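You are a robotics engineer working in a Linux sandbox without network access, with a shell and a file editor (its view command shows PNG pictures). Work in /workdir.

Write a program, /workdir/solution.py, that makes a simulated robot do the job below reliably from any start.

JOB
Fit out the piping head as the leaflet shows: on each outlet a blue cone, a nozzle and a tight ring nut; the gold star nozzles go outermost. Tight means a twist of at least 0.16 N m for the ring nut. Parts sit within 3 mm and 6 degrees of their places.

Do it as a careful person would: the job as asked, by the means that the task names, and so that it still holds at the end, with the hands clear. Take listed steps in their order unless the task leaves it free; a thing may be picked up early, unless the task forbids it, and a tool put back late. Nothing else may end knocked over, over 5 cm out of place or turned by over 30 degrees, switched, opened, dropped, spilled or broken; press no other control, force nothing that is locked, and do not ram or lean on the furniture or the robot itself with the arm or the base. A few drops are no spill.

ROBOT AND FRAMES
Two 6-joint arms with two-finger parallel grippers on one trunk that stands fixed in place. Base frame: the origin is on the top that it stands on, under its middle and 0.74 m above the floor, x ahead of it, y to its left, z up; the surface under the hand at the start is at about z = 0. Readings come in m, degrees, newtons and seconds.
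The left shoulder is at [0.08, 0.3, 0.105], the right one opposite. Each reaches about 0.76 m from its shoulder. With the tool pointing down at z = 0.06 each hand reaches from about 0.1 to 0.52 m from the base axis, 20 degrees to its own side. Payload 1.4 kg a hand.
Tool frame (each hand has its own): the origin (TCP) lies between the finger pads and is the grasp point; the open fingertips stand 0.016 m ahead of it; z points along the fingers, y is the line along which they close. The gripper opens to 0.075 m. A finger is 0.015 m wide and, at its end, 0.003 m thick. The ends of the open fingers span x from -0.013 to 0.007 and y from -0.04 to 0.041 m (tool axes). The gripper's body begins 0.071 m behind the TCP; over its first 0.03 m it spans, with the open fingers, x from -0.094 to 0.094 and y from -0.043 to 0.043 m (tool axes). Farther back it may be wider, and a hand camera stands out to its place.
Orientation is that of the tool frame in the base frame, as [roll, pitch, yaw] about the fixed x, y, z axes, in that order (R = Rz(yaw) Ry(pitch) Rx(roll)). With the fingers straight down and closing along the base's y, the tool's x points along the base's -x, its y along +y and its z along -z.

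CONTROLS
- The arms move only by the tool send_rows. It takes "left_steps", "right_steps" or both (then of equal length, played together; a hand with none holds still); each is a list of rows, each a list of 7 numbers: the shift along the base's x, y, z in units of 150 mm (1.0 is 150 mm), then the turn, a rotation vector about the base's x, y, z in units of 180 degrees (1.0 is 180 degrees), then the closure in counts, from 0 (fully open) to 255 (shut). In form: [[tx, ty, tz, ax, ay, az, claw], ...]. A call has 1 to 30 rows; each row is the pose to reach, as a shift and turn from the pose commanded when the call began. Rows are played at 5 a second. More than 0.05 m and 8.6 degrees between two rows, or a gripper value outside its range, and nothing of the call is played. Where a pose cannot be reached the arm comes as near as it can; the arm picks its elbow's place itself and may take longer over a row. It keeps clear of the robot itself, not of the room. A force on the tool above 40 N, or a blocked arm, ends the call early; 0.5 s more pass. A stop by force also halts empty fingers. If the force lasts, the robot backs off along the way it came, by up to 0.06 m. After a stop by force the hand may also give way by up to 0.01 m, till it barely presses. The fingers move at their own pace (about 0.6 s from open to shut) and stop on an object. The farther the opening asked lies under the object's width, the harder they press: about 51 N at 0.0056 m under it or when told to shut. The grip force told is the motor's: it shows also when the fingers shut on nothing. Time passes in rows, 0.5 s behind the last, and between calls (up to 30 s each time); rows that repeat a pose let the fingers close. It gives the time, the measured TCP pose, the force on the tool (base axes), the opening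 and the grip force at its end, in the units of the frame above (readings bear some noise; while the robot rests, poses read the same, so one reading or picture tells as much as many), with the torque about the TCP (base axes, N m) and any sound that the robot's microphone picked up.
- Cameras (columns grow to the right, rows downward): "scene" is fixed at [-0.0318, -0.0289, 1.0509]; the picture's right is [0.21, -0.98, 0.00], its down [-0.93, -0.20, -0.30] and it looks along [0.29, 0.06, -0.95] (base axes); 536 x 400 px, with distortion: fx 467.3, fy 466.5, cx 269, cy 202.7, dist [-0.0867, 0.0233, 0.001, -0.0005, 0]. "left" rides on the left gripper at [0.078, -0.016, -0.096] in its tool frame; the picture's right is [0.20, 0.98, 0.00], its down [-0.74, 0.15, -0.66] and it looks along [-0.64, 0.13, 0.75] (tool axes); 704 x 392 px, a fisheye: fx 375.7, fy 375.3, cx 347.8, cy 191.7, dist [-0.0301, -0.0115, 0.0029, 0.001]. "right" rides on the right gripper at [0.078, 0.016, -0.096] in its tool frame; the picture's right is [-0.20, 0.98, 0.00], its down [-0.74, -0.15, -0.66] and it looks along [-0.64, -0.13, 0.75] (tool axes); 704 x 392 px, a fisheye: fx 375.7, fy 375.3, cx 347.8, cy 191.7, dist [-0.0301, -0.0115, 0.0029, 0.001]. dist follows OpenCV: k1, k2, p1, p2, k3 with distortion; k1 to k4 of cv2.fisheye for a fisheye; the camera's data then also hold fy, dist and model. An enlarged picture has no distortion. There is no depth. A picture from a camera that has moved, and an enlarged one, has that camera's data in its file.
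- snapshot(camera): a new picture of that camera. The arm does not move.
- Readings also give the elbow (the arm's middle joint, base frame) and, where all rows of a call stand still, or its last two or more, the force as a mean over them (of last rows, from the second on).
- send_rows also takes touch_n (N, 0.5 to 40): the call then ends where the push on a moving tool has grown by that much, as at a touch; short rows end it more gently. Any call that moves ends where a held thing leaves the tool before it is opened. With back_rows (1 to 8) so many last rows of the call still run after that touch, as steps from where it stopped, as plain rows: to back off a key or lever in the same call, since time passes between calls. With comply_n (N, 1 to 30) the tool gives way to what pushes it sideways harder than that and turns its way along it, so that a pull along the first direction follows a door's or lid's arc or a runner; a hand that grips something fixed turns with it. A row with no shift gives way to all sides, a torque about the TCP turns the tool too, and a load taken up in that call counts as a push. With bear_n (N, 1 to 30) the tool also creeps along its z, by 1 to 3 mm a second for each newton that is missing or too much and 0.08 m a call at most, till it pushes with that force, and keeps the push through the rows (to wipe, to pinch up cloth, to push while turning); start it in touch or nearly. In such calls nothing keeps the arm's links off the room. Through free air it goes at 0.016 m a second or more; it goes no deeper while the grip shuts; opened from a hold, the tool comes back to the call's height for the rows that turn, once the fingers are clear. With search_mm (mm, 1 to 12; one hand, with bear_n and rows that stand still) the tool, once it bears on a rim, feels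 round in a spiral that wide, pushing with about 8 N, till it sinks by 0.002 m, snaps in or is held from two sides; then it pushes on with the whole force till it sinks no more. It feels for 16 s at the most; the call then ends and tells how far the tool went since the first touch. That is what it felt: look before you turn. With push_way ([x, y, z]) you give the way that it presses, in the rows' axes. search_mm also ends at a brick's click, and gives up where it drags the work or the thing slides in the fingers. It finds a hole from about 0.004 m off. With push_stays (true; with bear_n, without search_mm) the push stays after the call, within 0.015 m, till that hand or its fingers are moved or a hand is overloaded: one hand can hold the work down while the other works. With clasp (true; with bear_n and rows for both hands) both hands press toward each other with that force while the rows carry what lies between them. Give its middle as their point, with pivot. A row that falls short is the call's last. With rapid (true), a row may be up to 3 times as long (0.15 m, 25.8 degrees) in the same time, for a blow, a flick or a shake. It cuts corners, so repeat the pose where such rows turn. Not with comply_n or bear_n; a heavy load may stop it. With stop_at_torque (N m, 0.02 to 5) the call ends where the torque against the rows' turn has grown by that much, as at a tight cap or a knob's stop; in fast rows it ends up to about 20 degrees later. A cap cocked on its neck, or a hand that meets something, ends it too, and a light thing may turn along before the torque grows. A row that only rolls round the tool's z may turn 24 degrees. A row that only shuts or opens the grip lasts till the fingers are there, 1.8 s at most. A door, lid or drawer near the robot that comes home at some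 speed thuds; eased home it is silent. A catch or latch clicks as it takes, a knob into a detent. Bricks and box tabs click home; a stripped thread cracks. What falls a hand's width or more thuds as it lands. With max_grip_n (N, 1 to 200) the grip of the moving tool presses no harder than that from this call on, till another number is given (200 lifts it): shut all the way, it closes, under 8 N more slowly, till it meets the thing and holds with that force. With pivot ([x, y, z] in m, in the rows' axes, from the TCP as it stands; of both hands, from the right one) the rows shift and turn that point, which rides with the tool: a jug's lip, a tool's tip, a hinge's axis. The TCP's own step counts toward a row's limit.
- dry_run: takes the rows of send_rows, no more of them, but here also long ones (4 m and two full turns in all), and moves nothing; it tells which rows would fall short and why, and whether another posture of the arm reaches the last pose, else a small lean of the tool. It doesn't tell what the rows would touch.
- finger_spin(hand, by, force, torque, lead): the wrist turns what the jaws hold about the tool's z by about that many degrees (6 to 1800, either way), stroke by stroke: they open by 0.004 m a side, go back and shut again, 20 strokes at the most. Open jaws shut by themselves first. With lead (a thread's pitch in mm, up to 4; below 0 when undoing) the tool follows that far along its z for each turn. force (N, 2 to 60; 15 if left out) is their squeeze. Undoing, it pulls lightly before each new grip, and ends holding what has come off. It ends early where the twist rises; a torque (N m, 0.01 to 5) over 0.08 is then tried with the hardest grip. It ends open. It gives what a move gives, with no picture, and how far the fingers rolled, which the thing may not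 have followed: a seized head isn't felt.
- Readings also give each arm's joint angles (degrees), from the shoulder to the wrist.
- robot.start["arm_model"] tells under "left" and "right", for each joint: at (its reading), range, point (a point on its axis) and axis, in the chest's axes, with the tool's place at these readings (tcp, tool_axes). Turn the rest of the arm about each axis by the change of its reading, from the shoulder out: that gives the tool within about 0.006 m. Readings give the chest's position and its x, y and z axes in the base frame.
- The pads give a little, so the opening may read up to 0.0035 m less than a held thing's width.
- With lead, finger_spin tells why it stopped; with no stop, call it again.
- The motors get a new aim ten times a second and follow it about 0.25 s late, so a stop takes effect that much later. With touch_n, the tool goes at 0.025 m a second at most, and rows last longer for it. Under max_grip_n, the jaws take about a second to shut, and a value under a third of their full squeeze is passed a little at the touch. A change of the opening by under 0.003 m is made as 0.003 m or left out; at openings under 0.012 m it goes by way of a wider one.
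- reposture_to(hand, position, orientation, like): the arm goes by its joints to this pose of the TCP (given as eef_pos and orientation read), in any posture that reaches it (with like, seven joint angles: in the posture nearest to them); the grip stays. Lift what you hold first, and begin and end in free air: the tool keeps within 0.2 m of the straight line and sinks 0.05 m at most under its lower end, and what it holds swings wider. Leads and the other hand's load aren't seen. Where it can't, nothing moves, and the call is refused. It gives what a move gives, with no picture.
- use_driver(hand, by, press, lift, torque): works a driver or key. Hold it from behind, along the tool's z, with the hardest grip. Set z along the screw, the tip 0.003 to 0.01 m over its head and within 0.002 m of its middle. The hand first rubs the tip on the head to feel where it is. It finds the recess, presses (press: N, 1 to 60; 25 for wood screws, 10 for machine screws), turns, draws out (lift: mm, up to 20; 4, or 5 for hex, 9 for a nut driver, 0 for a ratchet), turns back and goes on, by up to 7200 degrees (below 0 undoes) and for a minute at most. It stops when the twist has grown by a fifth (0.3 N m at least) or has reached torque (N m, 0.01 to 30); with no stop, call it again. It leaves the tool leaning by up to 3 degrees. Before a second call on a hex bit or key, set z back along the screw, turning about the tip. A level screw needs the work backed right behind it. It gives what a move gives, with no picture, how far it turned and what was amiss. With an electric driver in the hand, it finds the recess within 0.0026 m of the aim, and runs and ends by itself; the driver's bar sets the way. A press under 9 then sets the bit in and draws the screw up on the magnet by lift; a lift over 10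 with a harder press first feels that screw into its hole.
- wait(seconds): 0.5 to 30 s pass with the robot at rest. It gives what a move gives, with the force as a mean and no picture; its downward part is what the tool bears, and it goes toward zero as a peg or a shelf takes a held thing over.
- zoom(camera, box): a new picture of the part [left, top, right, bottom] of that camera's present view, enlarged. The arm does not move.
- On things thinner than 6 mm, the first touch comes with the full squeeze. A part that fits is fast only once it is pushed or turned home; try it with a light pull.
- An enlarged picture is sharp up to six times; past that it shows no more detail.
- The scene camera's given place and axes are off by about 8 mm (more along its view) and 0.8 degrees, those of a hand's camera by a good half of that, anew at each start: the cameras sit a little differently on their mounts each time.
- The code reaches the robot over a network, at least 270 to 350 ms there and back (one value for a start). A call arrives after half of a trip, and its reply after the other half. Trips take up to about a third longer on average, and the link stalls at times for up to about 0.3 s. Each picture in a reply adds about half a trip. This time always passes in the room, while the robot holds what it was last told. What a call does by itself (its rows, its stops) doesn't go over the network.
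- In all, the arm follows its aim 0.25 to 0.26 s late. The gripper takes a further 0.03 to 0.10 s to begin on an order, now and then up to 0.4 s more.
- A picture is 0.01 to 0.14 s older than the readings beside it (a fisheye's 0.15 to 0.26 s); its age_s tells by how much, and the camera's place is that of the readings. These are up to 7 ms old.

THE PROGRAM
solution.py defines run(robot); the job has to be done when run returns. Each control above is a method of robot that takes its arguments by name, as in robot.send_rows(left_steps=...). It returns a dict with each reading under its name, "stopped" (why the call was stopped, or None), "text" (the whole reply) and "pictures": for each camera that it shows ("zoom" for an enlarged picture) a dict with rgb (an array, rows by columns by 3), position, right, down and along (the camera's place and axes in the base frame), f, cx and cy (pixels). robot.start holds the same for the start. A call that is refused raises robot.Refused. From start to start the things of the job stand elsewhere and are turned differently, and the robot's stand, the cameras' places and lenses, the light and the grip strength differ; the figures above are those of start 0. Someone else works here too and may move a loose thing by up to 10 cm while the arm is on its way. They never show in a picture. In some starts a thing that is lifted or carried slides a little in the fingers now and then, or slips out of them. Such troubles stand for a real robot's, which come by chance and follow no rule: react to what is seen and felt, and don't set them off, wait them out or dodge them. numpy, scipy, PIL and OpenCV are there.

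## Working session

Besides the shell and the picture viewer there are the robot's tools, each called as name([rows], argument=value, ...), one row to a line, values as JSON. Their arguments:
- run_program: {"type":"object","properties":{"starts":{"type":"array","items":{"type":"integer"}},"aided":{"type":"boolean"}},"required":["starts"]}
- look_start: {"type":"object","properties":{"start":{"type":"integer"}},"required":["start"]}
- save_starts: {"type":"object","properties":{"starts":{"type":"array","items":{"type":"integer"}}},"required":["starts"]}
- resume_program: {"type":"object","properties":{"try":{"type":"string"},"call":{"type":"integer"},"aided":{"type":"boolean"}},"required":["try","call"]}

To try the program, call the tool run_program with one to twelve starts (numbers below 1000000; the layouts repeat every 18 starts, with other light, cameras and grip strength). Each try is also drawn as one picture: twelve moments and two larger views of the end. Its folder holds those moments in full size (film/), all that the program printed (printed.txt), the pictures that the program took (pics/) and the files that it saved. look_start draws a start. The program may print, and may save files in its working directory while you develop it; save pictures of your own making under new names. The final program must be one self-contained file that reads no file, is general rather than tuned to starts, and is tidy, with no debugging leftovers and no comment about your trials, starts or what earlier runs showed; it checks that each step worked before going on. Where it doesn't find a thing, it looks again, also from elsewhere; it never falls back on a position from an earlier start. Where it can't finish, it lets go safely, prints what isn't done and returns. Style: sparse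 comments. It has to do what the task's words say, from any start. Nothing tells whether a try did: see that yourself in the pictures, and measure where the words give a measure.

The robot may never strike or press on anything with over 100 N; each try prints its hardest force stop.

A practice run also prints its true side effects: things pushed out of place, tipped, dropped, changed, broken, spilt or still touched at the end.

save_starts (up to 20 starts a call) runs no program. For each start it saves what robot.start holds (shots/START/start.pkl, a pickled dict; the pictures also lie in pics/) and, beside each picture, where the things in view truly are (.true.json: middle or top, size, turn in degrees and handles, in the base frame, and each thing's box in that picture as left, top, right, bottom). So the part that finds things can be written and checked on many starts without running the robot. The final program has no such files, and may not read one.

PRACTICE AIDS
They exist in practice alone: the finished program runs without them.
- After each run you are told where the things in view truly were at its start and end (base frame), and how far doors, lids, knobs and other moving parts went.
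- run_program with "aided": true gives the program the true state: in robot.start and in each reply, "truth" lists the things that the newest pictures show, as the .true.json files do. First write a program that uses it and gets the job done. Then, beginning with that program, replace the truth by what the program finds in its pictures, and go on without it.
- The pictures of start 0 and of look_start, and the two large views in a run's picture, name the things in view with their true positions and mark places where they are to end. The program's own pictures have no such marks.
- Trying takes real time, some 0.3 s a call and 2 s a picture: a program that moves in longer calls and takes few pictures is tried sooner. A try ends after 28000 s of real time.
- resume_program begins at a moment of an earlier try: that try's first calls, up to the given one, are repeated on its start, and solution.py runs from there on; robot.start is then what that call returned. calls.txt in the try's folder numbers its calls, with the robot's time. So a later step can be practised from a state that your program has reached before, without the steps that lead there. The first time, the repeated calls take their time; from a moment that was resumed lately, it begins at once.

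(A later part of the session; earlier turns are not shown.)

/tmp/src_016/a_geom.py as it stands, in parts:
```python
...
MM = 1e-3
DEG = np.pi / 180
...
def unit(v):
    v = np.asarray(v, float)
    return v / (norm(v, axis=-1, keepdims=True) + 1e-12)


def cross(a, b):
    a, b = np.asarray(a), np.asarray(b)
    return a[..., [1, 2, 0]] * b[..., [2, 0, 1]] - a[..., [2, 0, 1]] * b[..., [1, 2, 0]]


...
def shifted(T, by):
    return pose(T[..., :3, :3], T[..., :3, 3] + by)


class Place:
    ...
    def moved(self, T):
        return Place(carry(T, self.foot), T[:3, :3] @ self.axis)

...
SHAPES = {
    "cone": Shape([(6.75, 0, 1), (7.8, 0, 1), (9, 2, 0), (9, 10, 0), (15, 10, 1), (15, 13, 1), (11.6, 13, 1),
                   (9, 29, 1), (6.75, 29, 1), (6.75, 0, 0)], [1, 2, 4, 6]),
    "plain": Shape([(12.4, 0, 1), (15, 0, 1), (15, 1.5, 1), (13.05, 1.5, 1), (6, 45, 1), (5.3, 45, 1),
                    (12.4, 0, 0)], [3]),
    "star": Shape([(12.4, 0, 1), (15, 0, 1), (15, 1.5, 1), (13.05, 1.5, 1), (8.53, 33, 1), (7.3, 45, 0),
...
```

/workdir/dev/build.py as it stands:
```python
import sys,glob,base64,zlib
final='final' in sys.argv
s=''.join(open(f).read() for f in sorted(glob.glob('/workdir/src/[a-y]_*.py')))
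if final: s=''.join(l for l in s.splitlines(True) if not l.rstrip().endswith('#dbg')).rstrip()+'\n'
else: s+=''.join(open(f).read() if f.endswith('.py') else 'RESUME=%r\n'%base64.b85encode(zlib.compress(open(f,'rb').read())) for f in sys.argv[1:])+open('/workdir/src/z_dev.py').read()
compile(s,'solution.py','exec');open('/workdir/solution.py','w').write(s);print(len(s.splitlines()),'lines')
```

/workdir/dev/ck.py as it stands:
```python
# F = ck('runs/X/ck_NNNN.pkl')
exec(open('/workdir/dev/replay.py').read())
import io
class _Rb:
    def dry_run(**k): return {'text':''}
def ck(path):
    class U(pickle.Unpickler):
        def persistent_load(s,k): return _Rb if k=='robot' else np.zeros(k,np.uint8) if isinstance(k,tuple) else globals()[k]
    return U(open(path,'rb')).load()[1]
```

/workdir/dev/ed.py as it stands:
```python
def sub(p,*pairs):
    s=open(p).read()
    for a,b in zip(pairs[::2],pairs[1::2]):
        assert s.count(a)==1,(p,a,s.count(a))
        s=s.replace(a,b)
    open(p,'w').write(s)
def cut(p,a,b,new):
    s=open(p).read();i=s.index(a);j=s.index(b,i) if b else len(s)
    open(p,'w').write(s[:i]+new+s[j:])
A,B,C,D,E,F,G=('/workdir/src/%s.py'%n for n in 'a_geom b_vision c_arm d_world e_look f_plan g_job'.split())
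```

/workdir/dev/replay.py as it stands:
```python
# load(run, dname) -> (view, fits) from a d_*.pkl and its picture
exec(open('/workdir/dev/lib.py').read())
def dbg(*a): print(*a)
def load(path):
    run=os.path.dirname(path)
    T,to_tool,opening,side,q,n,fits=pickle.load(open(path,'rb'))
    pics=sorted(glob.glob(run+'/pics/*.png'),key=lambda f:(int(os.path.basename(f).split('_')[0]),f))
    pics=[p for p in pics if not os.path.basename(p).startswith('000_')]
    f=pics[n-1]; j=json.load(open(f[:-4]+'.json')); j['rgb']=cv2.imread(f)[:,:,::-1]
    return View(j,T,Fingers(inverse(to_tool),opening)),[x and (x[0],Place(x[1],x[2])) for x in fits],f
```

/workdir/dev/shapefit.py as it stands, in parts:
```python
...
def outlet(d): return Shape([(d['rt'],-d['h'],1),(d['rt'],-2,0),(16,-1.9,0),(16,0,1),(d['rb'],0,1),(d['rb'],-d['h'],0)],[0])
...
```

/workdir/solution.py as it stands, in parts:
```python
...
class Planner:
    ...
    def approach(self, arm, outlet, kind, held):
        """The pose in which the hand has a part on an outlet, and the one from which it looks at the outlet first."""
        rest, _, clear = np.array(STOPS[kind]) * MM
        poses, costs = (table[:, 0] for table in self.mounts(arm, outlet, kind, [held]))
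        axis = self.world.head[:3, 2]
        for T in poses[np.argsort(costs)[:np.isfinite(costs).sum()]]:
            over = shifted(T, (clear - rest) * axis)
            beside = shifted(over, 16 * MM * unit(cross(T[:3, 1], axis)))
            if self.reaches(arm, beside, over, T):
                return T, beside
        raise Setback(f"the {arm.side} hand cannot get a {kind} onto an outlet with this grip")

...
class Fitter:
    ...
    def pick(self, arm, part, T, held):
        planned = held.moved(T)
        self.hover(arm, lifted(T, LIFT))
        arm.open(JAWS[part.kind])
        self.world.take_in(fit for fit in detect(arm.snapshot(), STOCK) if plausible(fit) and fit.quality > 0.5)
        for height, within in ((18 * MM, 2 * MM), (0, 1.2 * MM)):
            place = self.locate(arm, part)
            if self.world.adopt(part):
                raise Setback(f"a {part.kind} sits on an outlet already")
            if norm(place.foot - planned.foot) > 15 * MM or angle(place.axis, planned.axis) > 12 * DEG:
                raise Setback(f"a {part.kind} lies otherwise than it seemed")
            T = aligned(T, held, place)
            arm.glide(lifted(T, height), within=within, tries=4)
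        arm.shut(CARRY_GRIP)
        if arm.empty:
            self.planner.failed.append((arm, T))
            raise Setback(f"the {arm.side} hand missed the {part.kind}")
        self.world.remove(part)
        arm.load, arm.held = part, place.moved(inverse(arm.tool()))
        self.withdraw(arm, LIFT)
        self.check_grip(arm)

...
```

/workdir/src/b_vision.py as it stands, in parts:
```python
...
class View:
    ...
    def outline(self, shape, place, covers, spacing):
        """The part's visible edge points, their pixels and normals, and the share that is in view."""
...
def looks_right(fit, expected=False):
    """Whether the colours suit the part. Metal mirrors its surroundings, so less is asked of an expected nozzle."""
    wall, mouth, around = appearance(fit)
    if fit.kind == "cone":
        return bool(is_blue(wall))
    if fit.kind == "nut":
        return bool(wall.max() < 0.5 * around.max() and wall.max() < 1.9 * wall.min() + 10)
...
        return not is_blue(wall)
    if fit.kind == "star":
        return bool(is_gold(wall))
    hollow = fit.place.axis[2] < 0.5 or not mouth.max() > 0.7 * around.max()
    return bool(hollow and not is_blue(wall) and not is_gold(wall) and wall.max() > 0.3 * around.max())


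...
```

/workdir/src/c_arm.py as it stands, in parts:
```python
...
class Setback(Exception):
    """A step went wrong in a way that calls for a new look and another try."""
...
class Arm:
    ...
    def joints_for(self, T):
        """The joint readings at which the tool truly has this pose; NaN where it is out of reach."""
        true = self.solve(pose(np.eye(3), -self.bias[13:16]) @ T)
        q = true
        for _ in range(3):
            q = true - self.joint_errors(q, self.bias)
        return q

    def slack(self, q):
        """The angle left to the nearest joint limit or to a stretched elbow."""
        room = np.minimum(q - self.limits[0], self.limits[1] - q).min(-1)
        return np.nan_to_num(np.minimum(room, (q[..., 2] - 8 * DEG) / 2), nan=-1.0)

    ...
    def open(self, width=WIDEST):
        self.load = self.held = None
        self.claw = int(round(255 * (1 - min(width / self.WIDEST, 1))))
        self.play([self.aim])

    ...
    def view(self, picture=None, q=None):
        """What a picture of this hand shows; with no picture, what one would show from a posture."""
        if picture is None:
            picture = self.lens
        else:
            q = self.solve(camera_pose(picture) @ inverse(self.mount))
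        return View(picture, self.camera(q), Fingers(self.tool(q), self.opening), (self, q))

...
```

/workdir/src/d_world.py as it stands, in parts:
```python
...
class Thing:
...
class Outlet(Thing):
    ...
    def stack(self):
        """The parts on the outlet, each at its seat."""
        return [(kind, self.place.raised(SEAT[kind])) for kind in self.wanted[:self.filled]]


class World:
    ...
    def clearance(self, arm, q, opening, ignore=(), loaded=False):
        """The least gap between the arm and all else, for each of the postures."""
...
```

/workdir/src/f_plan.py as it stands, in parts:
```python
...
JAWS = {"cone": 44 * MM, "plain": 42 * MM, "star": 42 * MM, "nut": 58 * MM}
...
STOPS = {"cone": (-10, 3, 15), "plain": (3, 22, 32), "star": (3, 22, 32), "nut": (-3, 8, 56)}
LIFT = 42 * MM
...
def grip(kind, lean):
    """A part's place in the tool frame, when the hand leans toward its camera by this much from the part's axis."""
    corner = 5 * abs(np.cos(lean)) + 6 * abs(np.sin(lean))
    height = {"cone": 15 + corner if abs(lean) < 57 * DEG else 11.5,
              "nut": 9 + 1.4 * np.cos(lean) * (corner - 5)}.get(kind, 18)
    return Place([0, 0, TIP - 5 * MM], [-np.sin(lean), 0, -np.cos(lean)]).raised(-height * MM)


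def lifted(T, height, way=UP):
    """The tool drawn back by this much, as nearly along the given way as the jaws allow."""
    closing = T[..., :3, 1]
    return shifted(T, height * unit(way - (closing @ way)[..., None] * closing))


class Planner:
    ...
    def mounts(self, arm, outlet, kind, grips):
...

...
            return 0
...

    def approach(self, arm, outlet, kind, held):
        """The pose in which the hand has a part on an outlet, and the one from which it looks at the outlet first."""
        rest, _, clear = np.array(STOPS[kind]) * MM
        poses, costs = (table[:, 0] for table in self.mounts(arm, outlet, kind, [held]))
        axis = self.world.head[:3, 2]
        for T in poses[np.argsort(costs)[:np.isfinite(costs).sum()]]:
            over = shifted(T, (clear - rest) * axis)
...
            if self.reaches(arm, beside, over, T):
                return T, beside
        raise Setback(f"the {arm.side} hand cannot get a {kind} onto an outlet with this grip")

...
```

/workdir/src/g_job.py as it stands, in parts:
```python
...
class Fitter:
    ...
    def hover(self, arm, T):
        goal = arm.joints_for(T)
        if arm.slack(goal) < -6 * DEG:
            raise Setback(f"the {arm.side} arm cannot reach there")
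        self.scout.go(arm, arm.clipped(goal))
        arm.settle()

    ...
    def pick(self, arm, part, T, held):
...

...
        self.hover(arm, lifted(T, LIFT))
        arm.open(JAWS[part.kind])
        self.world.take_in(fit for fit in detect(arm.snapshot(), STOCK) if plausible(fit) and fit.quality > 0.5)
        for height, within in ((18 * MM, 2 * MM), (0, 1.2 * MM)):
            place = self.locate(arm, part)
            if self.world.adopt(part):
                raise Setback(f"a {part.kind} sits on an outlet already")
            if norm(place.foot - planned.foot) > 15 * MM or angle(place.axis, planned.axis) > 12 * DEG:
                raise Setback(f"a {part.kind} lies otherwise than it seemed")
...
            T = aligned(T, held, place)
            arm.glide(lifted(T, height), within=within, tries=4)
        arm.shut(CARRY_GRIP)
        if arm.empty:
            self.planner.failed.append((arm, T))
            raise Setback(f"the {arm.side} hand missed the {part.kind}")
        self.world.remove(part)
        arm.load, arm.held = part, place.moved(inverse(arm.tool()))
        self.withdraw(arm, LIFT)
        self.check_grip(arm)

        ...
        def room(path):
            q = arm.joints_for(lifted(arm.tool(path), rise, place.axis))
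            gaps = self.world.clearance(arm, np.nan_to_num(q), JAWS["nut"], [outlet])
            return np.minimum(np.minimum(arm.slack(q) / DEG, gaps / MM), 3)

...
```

```bash
cd /workdir && cat > /tmp/e2.py <<'EOF'
exec(open('/workdir/dev/ed.py').read())
sub(B,'if expected and fit.quality > 0.55:','if expected and fit.quality > 0.5:')
sub(F,'''            beside = shifted(over, 16 * MM * unit(cross(T[:3, 1], axis)))
''','''            asides = [shifted(over, by * MM * unit(cross(T[:3, 1], axis))) for by in (16, 8, 26, 0, 36, -16)]
            beside = max(asides, key=lambda aside: self.outlook(arm, aside, outlet))
''','''    def approach(self, arm, outlet, kind, held):
''','''    def outlook(self, arm, T, outlet):
        """How much of the topmost thing on an outlet would show from this pose, up to what is enough."""
        q = arm.joints_for(T)
        if arm.slack(q) < -2 * DEG or self.world.clearance(arm, q, arm.opening, loaded=True)[0] < -2 * MM:
            return 0
        kind, place = [("outlet", outlet.place), *outlet.stack()][-1]
        covers = [(SHAPES[arm.load.kind], arm.held.moved(T))] if arm.load else []
        return min(arm.view(q=q).outline(SHAPES[kind], place, covers, 2 * MM)[3], 0.75)

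    def approach(self, arm, outlet, kind, held):
''')
sub(G,'''        planned = held.moved(T)
        self.hover(arm, lifted(T, LIFT))
''','''        def room(pose=T):
            return min(self.world.clearance(arm, arm.joints_for(pose), JAWS[part.kind], [part])[0], 0)

        planned, planned_room = held.moved(T), room()
        self.hover(arm, lifted(T, LIFT))
''','''                raise Setback(f"a {part.kind} lies otherwise than it seemed")
''','''                raise Setback(f"a {part.kind} lies otherwise than it seemed")
            if room() < planned_room - 4 * MM:
                raise Setback(f"something has come in the way of a {part.kind}")
''')
EOF
python3 /tmp/e2.py && ls runs/016_start33/ck_* runs/016_start19/ck_* | tr '\n' ' ' && cat > /tmp/t1.py <<'EOF'
exec(open('/workdir/dev/ck.py').read())
def dbg(*a): pass
cks=sorted(glob.glob('/workdir/runs/016_start33/ck_*.pkl'))
for path,kind,leans in ((cks[0],'cone',(-54,-42,-30,-18,0,18,36,54)),(None,'plain',(-42,-24,0,24,42)),(None,'nut',(-36,-18,0,12,30))):
    for p in cks:
        F=ck(p); o=F.world.outlets[1]
        if o.next==kind: break
    arm=F.arms[0]
    for lean in leans:
        for loaded in ((1,0) if kind=='nut' else (1,)):
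            held=grip(kind,lean*DEG); arm.load=Thing(kind,None) if loaded else None; arm.held=held
            arm.state=dict(arm.state); arm.state['left_grip_width']={'cone':.021,'plain':.02,'nut':.043}[kind] if loaded else .058
            f0=o.filled; o.filled+=1-loaded
            poses,costs=(t[:,0] for t in F.planner.mounts(arm,o,kind,[held])); T=poses[costs.argmin()]
            rest,_,clear=np.array(STOPS[kind])*MM; ax=F.world.head[:3,2]
            over=shifted(T,(clear-rest)*ax)
            print(kind,lean,loaded,round(costs.min(),1),[round(F.planner.outlook(arm,shifted(over,by*MM*unit(cross(T[:3,1],ax))),o),2) for by in (-16,0,8,16,26,36)])
            o.filled=f0
EOF
python3 /tmp/t1.py
```

```text
runs/016_start19/ck_0044.pkl runs/016_start19/ck_0081.pkl runs/016_start19/ck_0120.pkl runs/016_start19/ck_0158.pkl runs/016_start19/ck_0203.pkl runs/016_start19/ck_0242.pkl runs/016_start19/ck_0280.pkl runs/016_start19/ck_0316.pkl runs/016_start19/ck_0358.pkl runs/016_start19/ck_0458.pkl runs/016_start19/ck_0566.pkl runs/016_start19/ck_0592.pkl runs/016_start19/ck_0688.pkl runs/016_start19/ck_0695.pkl runs/016_start19/ck_0710.pkl runs/016_start19/ck_0791.pkl runs/016_start19/ck_0800.pkl runs/016_start19/ck_0827.pkl runs/016_start19/ck_0966.pkl runs/016_start33/ck_0044.pkl runs/016_start33/ck_0080.pkl runs/016_start33/ck_0151.pkl runs/016_start33/ck_0186.pkl runs/016_start33/ck_0220.pkl runs/016_start33/ck_0262.pkl runs/016_start33/ck_0299.pkl runs/016_start33/ck_0339.pkl runs/016_start33/ck_0376.pkl runs/016_start33/ck_0421.pkl runs/016_start33/ck_0459.pkl runs/016_start33/ck_0499.pkl runs/016_start33/ck_0605.pkl runs/016_start33/ck_0713.pkl runs/016_start33/ck_0818.pkl runs/016_start33/ck_0925.pkl cone -54 1 1.2 [np.float64(0.34), np.float64(0.28), np.float64(0.05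), np.float64(0.23), np.float64(0.5), 0]
cone -42 1 0.8 [np.float64(0.37), np.float64(0.09), np.float64(0.22), np.float64(0.58), np.float64(0.65), 0.75]
cone -30 1 0.5 [np.float64(0.36), np.float64(0.28), np.float64(0.6), np.float64(0.7), 0.75, 0.75]
cone -18 1 0.4 [np.float64(0.14), np.float64(0.57), np.float64(0.71), 0.75, 0.75, 0.75]
cone 0 1 0.4 [np.float64(0.3), np.float64(0.71), 0.75, 0.75, 0.75, 0.75]
cone 18 1 0.1 [np.float64(0.65), 0.75, 0.75, 0.75, 0.75, np.float64(0.54)]
cone 36 1 0.4 [0.75, 0.75, 0.75, 0.75, np.float64(0.73), np.float64(0.5)]
cone 54 1 0.8 [0.75, 0.75, 0.75, 0.75, 0.75, np.float64(0.72)]
plain -42 1 0.7 [np.float64(0.32), np.float64(0.14), np.float64(0.24), np.float64(0.51), 0.75, 0.75]
plain -24 1 0.5 [np.float64(0.18), np.float64(0.25), np.float64(0.5), np.float64(0.7), 0.75, 0.75]
plain 0 1 0.7 [np.float64(0.2), np.float64(0.57), 0.75, 0.75, 0.75, 0.75]
plain 24 1 0.2 [np.float64(0.6), 0.75, 0.75, 0.75, np.float64(0.72), np.float64(0.51)]
plain 42 1 0.5 [0.75, 0.75, 0.75, 0.75, np.float64(0.57), np.float64(0.44)]
nut -36 1 9.7 [np.float64(0.48), np.float64(0.75), np.float64(0.72), np.float64(0.48), np.float64(0.61), np.float64(0.73)]
nut -36 0 9.7 [0.75, 0.75, 0.75, 0.75, 0.75, 0.75]
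nut -18 1 14.1 [np.float64(0.59), np.float64(0.59), np.float64(0.51), np.float64(0.54), 0.75, 0.75]
nut -18 0 14.1 [0.75, 0.75, 0.75, 0.75, 0.75, 0.75]
nut 0 1 6.2 [np.float64(0.6), np.float64(0.63), np.float64(0.66), 0.75, 0.75, np.float64(0.71)]
nut 0 0 6.2 [0.75, 0.75, 0.75, 0.75, 0.75, np.float64(0.61)]
nut 12 1 1.4 [np.float64(0.68), np.float64(0.65), np.float64(0.71), 0.75, np.float64(0.68), np.float64(0.51)]
nut 12 0 1.4 [0.75, 0.75, 0.75, 0.75, np.float64(0.58), np.float64(0.43)]
nut 30 1 1.8 [np.float64(0.67), np.float64(0.72), np.float64(0.59), np.float64(0.57), np.float64(0.44), np.float64(0.37)]
nut 30 0 1.8 [0.75, 0.75, np.float64(0.66), np.float64(0.51), np.float64(0.29), np.float64(0.11)]
```

```bash
cd /workdir && python3 dev/plan.py 17 2>&1 | tail -5; python3 dev/build.py && cp solution.py /tmp/sol_017.py && rm -rf /tmp/src_017 && cp -r src /tmp/src_017 && python3 -c "import ast;ast.parse(open('solution.py').read())"
```

```text
17 cR0(0.1+0.2) cR-6(0.1+0.5) cL6(0.1+0.4) cR18(0.3+0.7) pR6(0.2+0.3) sL6(0.1+0.5) sR6(0.1+0.7) pL18(0.2+0.9) nR12(1.0+1.7) nL18(1.0+2.8) nR-12(1.3+7.5) nR-18(1.2+11.8) 10s
2031 lines
```

run_program(starts=[18,21,23,26,29,30,31,34,53,24,22,51])

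```text
start 18: the program ran to its end; ended at 1311 s after 801 calls; force stops 0; side effects: none; picture: runs/017_start18/film.png
truly, at the start (base frame, m): piping head middle [0.26, 0.03, 0.036], turned -90.0 degrees; blue cone middle [0.169, 0.074, 0.015], turned -112.0 degrees; star nozzle middle [0.472, -0.021, 0.035], turned 142.0 degrees; blue cone middle [0.164, 0.235, 0.015], turned 96.0 degrees; plain nozzle middle [0.405, -0.038, 0.035], turned 112.0 degrees; blue cone middle [0.161, -0.053, 0.015], turned -108.0 degrees; plain nozzle middle [0.409, 0.062, 0.035], turned -160.0 degrees; blue cone middle [0.26, -0.296, 0.027], turned 7.0 degrees; star nozzle middle [0.477, 0.069, 0.035], turned -116.0 degrees; ring nut middle [0.407, 0.34, 0.021], turned 89.0 degrees; ring nut middle [0.472, 0.183, 0.021], turned -147.0 degrees; ring nut middle [0.442, -0.099, 0.021], turned 108.0 degrees; ring nut middle [0.321, -0.328, 0.021], turned -169.0 degrees; nozzle board middle [0.335, 0.03, 0.011], turned -90.0 degrees; piping head leaflet middle [0.616, 0.003, 0.133], turned -90.0 degrees
truly, at the end (base frame, m): piping head middle [0.261, 0.03, 0.036], turned -90.0 degrees; star nozzle middle [0.261, -0.075, 0.086], turned 161.0 degrees; plain nozzle middle [0.261, -0.004, 0.086], turned 141.0 degrees; plain nozzle middle [0.261, 0.066, 0.086], turned -158.0 degrees; star nozzle middle [0.261, 0.136, 0.086], turned -109.0 degrees; ring nut middle [0.261, 0.135, 0.06], turned 35.0 degrees; ring nut middle [0.261, 0.065, 0.06], turned 149.0 degrees; ring nut middle [0.261, -0.005, 0.06], turned 151.0 degrees; ring nut middle [0.261, -0.075, 0.06], turned -98.0 degrees
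All four outlets are fitted and their nuts are tight.

start 21: the program ran to its end; ended at 1315 s after 756 calls; force stops 0; side effects: none; picture: runs/017_start21/film.png
truly, at the start (base frame, m): piping head middle [0.201, 0.056, 0.036], turned -91.0 degrees; blue cone middle [0.186, 0.421, 0.027], turned -169.0 degrees; star nozzle middle [0.404, 0.227, 0.035], turned -45.0 degrees; blue cone middle [0.13, 0.16, 0.027], turned -175.0 degrees; plain nozzle middle [0.377, -0.108, 0.035], turned -176.0 degrees; blue cone middle [0.215, -0.281, 0.027], turned 95.0 degrees; plain nozzle middle [0.323, 0.047, 0.035], turned 45.0 degrees; blue cone middle [0.103, -0.127, 0.015], turned 54.0 degrees; star nozzle middle [0.419, 0.145, 0.035], turned -32.0 degrees; ring nut middle [0.349, 0.413, 0.021], turned 101.0 degrees; ring nut middle [0.339, 0.244, 0.021], turned 76.0 degrees; ring nut middle [0.418, -0.039, 0.021], turned 84.0 degrees; ring nut middle [0.33, -0.292, 0.021], turned -64.0 degrees; nozzle board middle [0.276, 0.055, 0.011], turned -91.0 degrees; piping head leaflet middle [0.565, 0.03, 0.133], turned -90.0 degrees
truly, at the end (base frame, m): piping head middle [0.2, 0.055, 0.036], turned -91.0 degrees; star nozzle middle [0.202, 0.16, 0.086], turned -62.0 degrees; plain nozzle middle [0.2, 0.02, 0.086], turned -134.0 degrees; plain nozzle middle [0.201, 0.091, 0.086], turned 29.0 degrees; star nozzle middle [0.198, -0.049, 0.086], turned -99.0 degrees; ring nut middle [0.202, 0.16, 0.06], turned 6.0 degrees; ring nut middle [0.201, 0.09, 0.06], turned -91.0 degrees; ring nut middle [0.2, 0.02, 0.06], turned 114.0 degrees; ring nut middle [0.199, -0.05, 0.06], turned 23.0 degrees
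All four outlets are fitted and their nuts are tight.

start 23: the program ran to its end; ended at 1308 s after 802 calls; force stops 0; side effects: none; picture: runs/017_start23/film.png
truly, at the start (base frame, m): piping head middle [0.219, -0.095, 0.036], turned 113.0 degrees; blue cone middle [0.189, 0.115, 0.027], turned 60.0 degrees; star nozzle middle [0.419, -0.038, 0.035], turned 175.0 degrees; blue cone middle [0.194, 0.203, 0.027], turned 95.0 degrees; plain nozzle middle [0.37, -0.103, 0.035], turned 165.0 degrees; blue cone middle [0.308, -0.302, 0.027], turned 64.0 degrees; plain nozzle middle [0.455, -0.133, 0.035], turned -71.0 degrees; blue cone middle [0.253, -0.351, 0.027], turned 149.0 degrees; star nozzle middle [0.45, 0.076, 0.035], turned 76.0 degrees; ring nut middle [0.416, 0.263, 0.021], turned -68.0 degrees; ring nut middle [0.381, 0.094, 0.021], turned 5.0 degrees; ring nut middle [0.45, -0.204, 0.021], turned -27.0 degrees; ring nut middle [0.412, -0.464, 0.021], turned 39.0 degrees; nozzle board middle [0.335, -0.118, 0.011], turned -90.0 degrees; piping head leaflet middle [0.611, -0.109, 0.133], turned -90.0 degrees
truly, at the end (base frame, m): piping head middle [0.219, -0.094, 0.036], turned 113.0 degrees; star nozzle middle [0.261, -0.191, 0.086], turned 156.0 degrees; plain nozzle middle [0.205, -0.062, 0.086], turned -167.0 degrees; plain nozzle middle [0.233, -0.126, 0.086], turned -47.0 degrees; star nozzle middle [0.177, 0.002, 0.086], turned 41.0 degrees; ring nut middle [0.178, 0.002, 0.06], turned -125.0 degrees; ring nut middle [0.206, -0.062, 0.06], turned -39.0 degrees; ring nut middle [0.233, -0.127, 0.06], turned -2.0 degrees; ring nut middle [0.261, -0.191, 0.06], turned 79.0 degrees
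All four outlets are fitted and their nuts are tight.

start 26: the program ran to its end; ended at 1568 s after 804 calls; force stops 0; side effects: none; picture: runs/017_start26/film.png
truly, at the start (base frame, m): piping head middle [0.254, -0.013, 0.036], turned -88.0 degrees; blue cone middle [0.287, 0.288, 0.027], turned -164.0 degrees; star nozzle middle [0.357, 0.055, 0.035], turned 14.0 degrees; blue cone middle [0.171, -0.123, 0.015], turned 138.0 degrees; plain nozzle middle [0.394, -0.187, 0.035], turned -16.0 degrees; blue cone middle [0.272, -0.227, 0.027], turned -88.0 degrees; plain nozzle middle [0.466, 0.074, 0.035], turned 165.0 degrees; blue cone middle [0.13, -0.125, 0.014], turned 151.0 degrees; star nozzle middle [0.478, -0.034, 0.035], turned 177.0 degrees; ring nut middle [0.367, 0.369, 0.021], turned 118.0 degrees; ring nut middle [0.322, 0.205, 0.021], turned 173.0 degrees; ring nut middle [0.37, -0.056, 0.021], turned -50.0 degrees; ring nut middle [0.402, -0.287, 0.021], turned -13.0 degrees; nozzle board middle [0.329, -0.01, 0.011], turned -88.0 degrees; piping head leaflet middle [0.61, -0.009, 0.133], turned -89.0 degrees
truly, at the end (base frame, m): piping head middle [0.254, -0.013, 0.036], turned -88.0 degrees; blue cone middle [0.249, 0.092, 0.065], turned 147.0 degrees; star nozzle middle [0.249, 0.092, 0.086], turned 10.0 degrees; plain nozzle middle [0.254, -0.047, 0.086], turned 15.0 degrees; plain nozzle middle [0.466, 0.074, 0.035], turned 164.0 degrees; blue cone middle [0.234, -0.234, 0.027], turned 23.0 degrees; star nozzle middle [0.257, -0.117, 0.086], turned -153.0 degrees; ring nut middle [0.367, 0.369, 0.021], turned 118.0 degrees; ring nut middle [0.25, 0.092, 0.06], turned 147.0 degrees; ring nut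 middle [0.255, -0.048, 0.06], turned -126.0 degrees; ring nut middle [0.257, -0.118, 0.06], turned 4.0 degrees
Setback: a cone is not where it was seen
Setback: no way to grasp a cone was found
Setback: a cone is not where it was seen
Setback: a cone is not where it was seen
Setback: a plain is not where it was seen
Not done: outlet 2 lacks: cone, plain, nut

start 29: the program ran to its end; ended at 1478 s after 885 calls; force stops 0; side effects: none; picture: runs/017_start29/film.png
truly, at the start (base frame, m): piping head middle [0.26, -0.02, 0.036], turned -90.0 degrees; blue cone middle [0.154, 0.314, 0.013], turned 29.0 degrees; star nozzle middle [0.468, 0.148, 0.035], turned -107.0 degrees; blue cone middle [0.166, 0.184, 0.015], turned -13.0 degrees; plain nozzle middle [0.337, -0.086, 0.035], turned 13.0 degrees; blue cone middle [0.271, -0.347, 0.027], turned -68.0 degrees; plain nozzle middle [0.389, -0.026, 0.035], turned 36.0 degrees; blue cone middle [0.187, -0.053, 0.027], turned 166.0 degrees; star nozzle middle [0.451, 0.076, 0.035], turned 90.0 degrees; ring nut middle [0.311, 0.329, 0.021], turned -163.0 degrees; ring nut middle [0.47, -0.068, 0.021], turned 88.0 degrees; ring nut middle [0.472, -0.229, 0.021], turned 150.0 degrees; ring nut middle [0.349, -0.379, 0.021], turned -49.0 degrees; nozzle board middle [0.335, -0.02, 0.011], turned -90.0 degrees; piping head leaflet middle [0.615, -0.02, 0.133], turned -90.0 degrees
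truly, at the end (base frame, m): piping head middle [0.26, -0.02, 0.036], turned -90.0 degrees; star nozzle middle [0.261, 0.086, 0.086], turned -121.0 degrees; plain nozzle middle [0.259, -0.055, 0.086], turned -150.0 degrees; plain nozzle middle [0.259, 0.016, 0.086], turned -8.0 degrees; star nozzle middle [0.26, -0.126, 0.086], turned 48.0 degrees; ring nut middle [0.26, 0.085, 0.06], turned 53.0 degrees; ring nut middle [0.26, 0.015, 0.06], turned 116.0 degrees; ring nut middle [0.26, -0.055, 0.06], turned -155.0 degrees; ring nut middle [0.26, -0.125, 0.06], turned -22.0 degrees
Setback: the right arm stopped: stopped in row 6 (right hand): the held thing left the tool; the commanded pose is now the measured one
All four outlets are fitted and their nuts are tight.

start 30: the program ran to its end; ended at 1406 s after 798 calls; force stops 0; side effects: none; picture: runs/017_start30/film.png
truly, at the start (base frame, m): piping head middle [0.249, -0.019, 0.036], turned -87.0 degrees; blue cone middle [0.238, 0.296, 0.027], turned 60.0 degrees; star nozzle middle [0.441, 0.105, 0.035], turned -44.0 degrees; blue cone middle [0.156, -0.012, 0.015], turned -164.0 degrees; plain nozzle middle [0.429, -0.082, 0.035], turned -139.0 degrees; blue cone middle [0.278, -0.256, 0.027], turned 158.0 degrees; plain nozzle middle [0.377, 0.045, 0.035], turned -151.0 degrees; blue cone middle [0.264, -0.322, 0.027], turned -66.0 degrees; star nozzle middle [0.384, -0.008, 0.035], turned -32.0 degrees; ring nut middle [0.357, 0.315, 0.021], turned 79.0 degrees; ring nut middle [0.373, 0.136, 0.021], turned -176.0 degrees; ring nut middle [0.458, -0.142, 0.021], turned -4.0 degrees; ring nut middle [0.38, -0.39, 0.021], turned -39.0 degrees; piping head leaflet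 middle [0.622, -0.077, 0.133], turned -90.0 degrees; nozzle board middle [0.324, -0.015, 0.011], turned -87.0 degrees
truly, at the end (base frame, m): piping head middle [0.249, -0.019, 0.036], turned -87.0 degrees; plain nozzle middle [0.251, -0.054, 0.086], turned -138.0 degrees; star nozzle middle [0.255, -0.124, 0.086], turned -32.0 degrees; ring nut middle [0.244, 0.086, 0.06], turned 11.0 degrees; ring nut middle [0.251, -0.054, 0.06], turned 34.0 degrees; ring nut middle [0.254, -0.124, 0.06], turned 21.0 degrees
All four outlets are fitted and their nuts are tight.

start 31: the program ran to its end; ended at 1345 s after 789 calls; force stops 0; side effects: none; picture: runs/017_start31/film.png
truly, at the start (base frame, m): piping head middle [0.263, 0.073, 0.036], turned -90.0 degrees; blue cone middle [0.287, 0.419, 0.027], turned 91.0 degrees; star nozzle middle [0.48, 0.285, 0.035], turned 68.0 degrees; blue cone middle [0.228, 0.404, 0.027], turned -117.0 degrees; plain nozzle middle [0.383, -0.089, 0.035], turned -63.0 degrees; blue cone middle [0.173, -0.104, 0.015], turned 98.0 degrees; plain nozzle middle [0.43, 0.274, 0.035], turned -5.0 degrees; blue cone middle [0.254, -0.279, 0.027], turned -152.0 degrees; star nozzle middle [0.478, -0.06, 0.035], turned -106.0 degrees; ring nut middle [0.462, 0.373, 0.021], turned 131.0 degrees; ring nut middle [0.345, 0.283, 0.021], turned -127.0 degrees; ring nut middle [0.349, 0.117, 0.021], turned 168.0 degrees; ring nut middle [0.364, -0.306, 0.021], turned -28.0 degrees; piping head leaflet middle [0.624, 0.026, 0.133], turned -90.0 degrees; nozzle board middle [0.338, 0.073, 0.011], turned -90.0 degrees
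truly, at the end (base frame, m): piping head middle [0.264, 0.073, 0.036], turned -90.0 degrees; star nozzle middle [0.265, 0.178, 0.086], turned 58.0 degrees; plain nozzle middle [0.264, 0.038, 0.086], turned -36.0 degrees; plain nozzle middle [0.265, 0.108, 0.086], turned -60.0 degrees; star nozzle middle [0.263, -0.033, 0.086], turned -103.0 degrees; ring nut middle [0.264, 0.108, 0.06], turned 62.0 degrees; ring nut middle [0.264, 0.178, 0.06], turned -146.0 degrees; ring nut middle [0.264, 0.038, 0.06], turned 26.0 degrees; ring nut middle [0.263, -0.032, 0.06], turned 54.0 degrees
All four outlets are fitted and their nuts are tight.

start 34: the program ran to its end; ended at 1485 s after 911 calls; force stops 0; side effects: none; picture: runs/017_start34/film.png
truly, at the start (base frame, m): piping head middle [0.208, -0.079, 0.036], turned 51.0 degrees; blue cone middle [0.25, 0.327, 0.027], turned 99.0 degrees; star nozzle middle [0.437, -0.028, 0.035], turned -177.0 degrees; blue cone middle [0.203, 0.179, 0.027], turned 35.0 degrees; plain nozzle middle [0.41, -0.167, 0.035], turned 85.0 degrees; blue cone middle [0.27, -0.262, 0.027], turned -88.0 degrees; plain nozzle middle [0.461, 0.051, 0.035], turned -119.0 degrees; blue cone middle [0.283, -0.405, 0.027], turned 71.0 degrees; star nozzle middle [0.385, -0.039, 0.035], turned 5.0 degrees; ring nut middle [0.423, 0.306, 0.021], turned 100.0 degrees; ring nut middle [0.406, 0.128, 0.021], turned -163.0 degrees; ring nut middle [0.397, -0.236, 0.021], turned -167.0 degrees; ring nut middle [0.36, -0.392, 0.021], turned 40.0 degrees; nozzle board middle [0.326, -0.044, 0.011], turned -88.0 degrees; piping head leaflet middle [0.605, -0.011, 0.133], turned -90.0 degrees
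truly, at the end (base frame, m): piping head middle [0.208, -0.079, 0.036], turned 51.0 degrees; star nozzle middle [0.274, 0.002, 0.086], turned -161.0 degrees; plain nozzle middle [0.185, -0.106, 0.086], turned 127.0 degrees; plain nozzle middle [0.229, -0.052, 0.086], turned -144.0 degrees; star nozzle middle [0.142, -0.161, 0.086], turned 7.0 degrees; ring nut middle [0.141, -0.16, 0.06], turned -17.0 degrees; ring nut middle [0.274, 0.002, 0.06], turned 178.0 degrees; ring nut middle [0.186, -0.106, 0.06], turned -125.0 degrees; ring nut middle [0.23, -0.052, 0.06], turned 104.0 degrees
Setback: a cone is not where it was seen
Setback: the left arm stopped: it fell short of its aim
All four outlets are fitted and their nuts are tight.

start 53: the program ran to its end; ended at 1905 s after 1179 calls; force stops 0; side effects: none; picture: runs/017_start53/film.png
truly, at the start (base frame, m): piping head middle [0.184, -0.202, 0.035], turned -91.0 degrees; blue cone middle [0.21, 0.168, 0.027], turned -150.0 degrees; star nozzle middle [0.388, 0.113, 0.035], turned 93.0 degrees; blue cone middle [0.223, 0.279, 0.027], turned -33.0 degrees; plain nozzle middle [0.475, -0.24, 0.035], turned 92.0 degrees; blue cone middle [0.274, -0.134, 0.027], turned -111.0 degrees; plain nozzle middle [0.462, 0.082, 0.035], turned 93.0 degrees; blue cone middle [0.304, -0.271, 0.027], turned 114.0 degrees; star nozzle middle [0.336, -0.071, 0.035], turned -176.0 degrees; ring nut middle [0.343, 0.295, 0.021], turned 111.0 degrees; ring nut middle [0.33, 0.027, 0.021], turned 15.0 degrees; ring nut middle [0.465, -0.13, 0.021], turned -99.0 degrees; ring nut middle [0.411, -0.359, 0.021], turned -55.0 degrees; nozzle board middle [0.343, -0.066, 0.011], turned -90.0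 degrees; piping head leaflet middle [0.616, -0.002, 0.133], turned -90.0 degrees
truly, at the end (base frame, m): piping head middle [0.179, -0.202, 0.033], turned -90.0 degrees; star nozzle middle [0.167, -0.097, 0.081], turned 20.0 degrees; plain nozzle middle [0.167, -0.237, 0.081], turned 83.0 degrees; plain nozzle middle [0.167, -0.167, 0.081], turned -38.0 degrees; blue cone middle [0.172, -0.307, 0.061], turned 61.0 degrees; star nozzle middle [0.166, -0.307, 0.081], turned 105.0 degrees; ring nut middle [0.174, -0.167, 0.056], turned -74.0 degrees; ring nut middle [0.174, -0.097, 0.056], turned -6.0 degrees; ring nut middle [0.174, -0.237, 0.056], turned -24.0 degrees; ring nut middle [0.172, -0.307, 0.061], turned 152.0 degrees
Setback: a nut is not where it was seen
Setback: the fingers did not get hold of the nut
Setback: the right arm stopped: it fell short of its aim
Setback: the right arm stopped: it fell short of its aim
Setback: the right arm stopped: it fell short of its aim
Setback: the right arm stopped: it fell short of its aim
Setback: the right arm stopped: it fell short of its aim
Setback: the right arm stopped: it fell short of its aim
Not done: outlet 4 lacks: tightening

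start 24: the program ran to its end; ended at 1433 s after 847 calls; force stops 0; side effects: none; picture: runs/017_start24/film.png
truly, at the start (base frame, m): piping head middle [0.172, 0.011, 0.034], turned 103.0 degrees; blue cone middle [0.269, 0.296, 0.027], turned -16.0 degrees; star nozzle middle [0.333, 0.031, 0.035], turned -173.0 degrees; blue cone middle [0.14, 0.21, 0.013], turned -116.0 degrees; plain nozzle middle [0.482, 0.066, 0.035], turned 149.0 degrees; blue cone middle [0.299, -0.091, 0.027], turned 146.0 degrees; plain nozzle middle [0.479, 0.009, 0.035], turned 40.0 degrees; blue cone middle [0.286, -0.149, 0.027], turned -177.0 degrees; star nozzle middle [0.325, 0.155, 0.035], turned -107.0 degrees; ring nut middle [0.334, 0.354, 0.021], turned -148.0 degrees; ring nut middle [0.39, 0.09, 0.021], turned 105.0 degrees; ring nut middle [0.417, -0.09, 0.021], turned 147.0 degrees; ring nut middle [0.417, -0.306, 0.021], turned 11.0 degrees; nozzle board middle [0.335, -0.007, 0.011], turned -91.0 degrees; piping head leaflet middle [0.615, 0.03, 0.133], turned -90.0 degrees
truly, at the end (base frame, m): piping head middle [0.168, 0.011, 0.034], turned 102.0 degrees; star nozzle middle [0.183, -0.092, 0.086], turned 161.0 degrees; plain nozzle middle [0.154, 0.045, 0.082], turned 107.0 degrees; plain nozzle middle [0.168, -0.023, 0.084], turned 100.0 degrees; star nozzle middle [0.139, 0.113, 0.08], turned -118.0 degrees; ring nut middle [0.143, 0.113, 0.055], turned 130.0 degrees; ring nut middle [0.158, 0.045, 0.057], turned 73.0 degrees; ring nut middle [0.173, -0.023, 0.059], turned 68.0 degrees; ring nut middle [0.187, -0.092, 0.061], turned 15.0 degrees
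Setback: a plain lies otherwise than it seemed
All four outlets are fitted and their nuts are tight.

start 22: the program ran to its end; ended at 505 s after 306 calls; force stops 0; side effects: head cone is still touched; picture: runs/017_start22/film.png
truly, at the start (base frame, m): piping head middle [0.226, 0.101, 0.036], turned -90.0 degrees; blue cone middle [0.115, 0.358, 0.013], turned -150.0 degrees; star nozzle middle [0.367, 0.048, 0.035], turned -178.0 degrees; blue cone middle [0.102, 0.419, 0.013], turned 33.0 degrees; plain nozzle middle [0.393, -0.084, 0.035], turned -28.0 degrees; blue cone middle [0.153, 0.025, 0.027], turned 15.0 degrees; plain nozzle middle [0.398, 0.287, 0.035], turned -9.0 degrees; blue cone middle [0.251, -0.206, 0.027], turned -108.0 degrees; star nozzle middle [0.425, 0.235, 0.035], turned 124.0 degrees; ring nut middle [0.369, 0.384, 0.021], turned -80.0 degrees; ring nut middle [0.349, 0.178, 0.021], turned 39.0 degrees; ring nut middle [0.315, 0.013, 0.021], turned -3.0 degrees; ring nut middle [0.343, -0.3, 0.017], turned -33.0 degrees; nozzle board middle [0.301, 0.101, 0.011], turned -90.0 degrees; piping head leaflet middle [0.565, 0.08, 0.133], turned -90.0 degrees
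truly, at the end (base frame, m): piping head middle [0.226, 0.101, 0.036], turned -90.0 degrees; blue cone middle [0.171, 0.58, 0.132], turned -134.0 degrees; star nozzle middle [0.367, 0.048, 0.035], turned -178.0 degrees; blue cone middle [0.226, 0.205, 0.065], turned -32.0 degrees; plain nozzle middle [0.393, -0.084, 0.035], turned -28.0 degrees; blue cone middle [0.226, 0.066, 0.065], turned 104.0 degrees; plain nozzle middle [0.398, 0.287, 0.035], turned -9.0 degrees; blue cone middle [0.226, -0.004, 0.065], turned 35.0 degrees; star nozzle middle [0.425, 0.235, 0.035], turned 124.0 degrees; ring nut middle [0.369, 0.384, 0.021], turned -80.0 degrees; ring nut middle [0.349, 0.178, 0.021], turned 39.0 degrees; ring nut middle [0.315, 0.013, 0.021], turned -3.0 degrees; ring nut middle [0.343, -0.3, 0.017], turned -33.0 degrees
Setback: the left arm stopped: stopped in row 2 (left hand): the held thing left the tool; the commanded pose is now the measured one
Setback: the left arm stopped: it fell short of its aim
Setback: the left arm stopped: it fell short of its aim
Setback: the left arm stopped: it fell short of its aim
Setback: the left arm stopped: it fell short of its aim
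Setback: the left arm stopped: it fell short of its aim
Setback: the left arm stopped: it fell short of its aim
Not done: outlet 1 lacks: star, nut; outlet 2 lacks: cone, plain, nut; outlet 3 lacks: plain, nut; outlet 4 lacks: star, nut

start 51: the program ran to its end; ended at 2136 s after 1277 calls; force stops 0; side effects: none; picture: runs/017_start51/film.png
truly, at the start (base frame, m): piping head middle [0.26, -0.02, 0.036], turned -90.0 degrees; star nozzle middle [0.481, -0.135, 0.035], turned -54.0 degrees; blue cone middle [0.144, 0.034, 0.013], turned -142.0 degrees; plain nozzle middle [0.475, -0.073, 0.035], turned 8.0 degrees; blue cone middle [0.262, -0.263, 0.027], turned -123.0 degrees; plain nozzle middle [0.414, -0.174, 0.035], turned 74.0 degrees; blue cone middle [0.138, -0.106, 0.013], turned -154.0 degrees; star nozzle middle [0.387, 0.073, 0.035], turned -55.0 degrees; ring nut middle [0.371, 0.317, 0.021], turned -177.0 degrees; ring nut middle [0.454, 0.015, 0.021], turned 17.0 degrees; ring nut middle [0.351, -0.174, 0.021], turned 147.0 degrees; ring nut middle [0.406, -0.327, 0.021], turned -86.0 degrees; nozzle board middle [0.335, -0.02, 0.011], turned -90.0 degrees; piping head leaflet middle [0.62, -0.04, 0.133], turned -91.0 degrees
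truly, at the end (base frame, m): piping head middle [0.26, -0.019, 0.036], turned -90.0 degrees; star nozzle middle [0.26, -0.124, 0.086], turned -29.0 degrees; plain nozzle middle [0.26, 0.017, 0.086], turned 41.0 degrees; plain nozzle middle [0.259, -0.054, 0.086], turned 102.0 degrees; star nozzle middle [0.26, 0.086, 0.086], turned -71.0 degrees; ring nut middle [0.26, 0.086, 0.06], turned 118.0 degrees; ring nut middle [0.26, 0.016, 0.06], turned -16.0 degrees; ring nut middle [0.26, -0.054, 0.06], turned -149.0 degrees; ring nut middle [0.26, -0.124, 0.06], turned -42.0 degrees
Setback: a cone is not where it was seen
Setback: the left arm stopped: stopped in row 2 (left hand): the held thing left the tool; the commanded pose is now the measured one
Setback: the left arm stopped: stopped in row 2 (left hand): the held thing left the tool; the commanded pose is now the measured one
Setback: the right arm stopped: stopped in row 20 (right hand): the held thing left the tool; the commanded pose is now the measured one
Setback: a cone lies otherwise than it seemed
Setback: the right arm stopped: stopped in row 28 (right hand): the held thing left the tool; the commanded pose is now the measured one
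Setback: the left arm stopped: stopped in row 2 (left hand): the held thing left the tool; the commanded pose is now the measured one
All four outlets are fitted and their nuts are tight.
```

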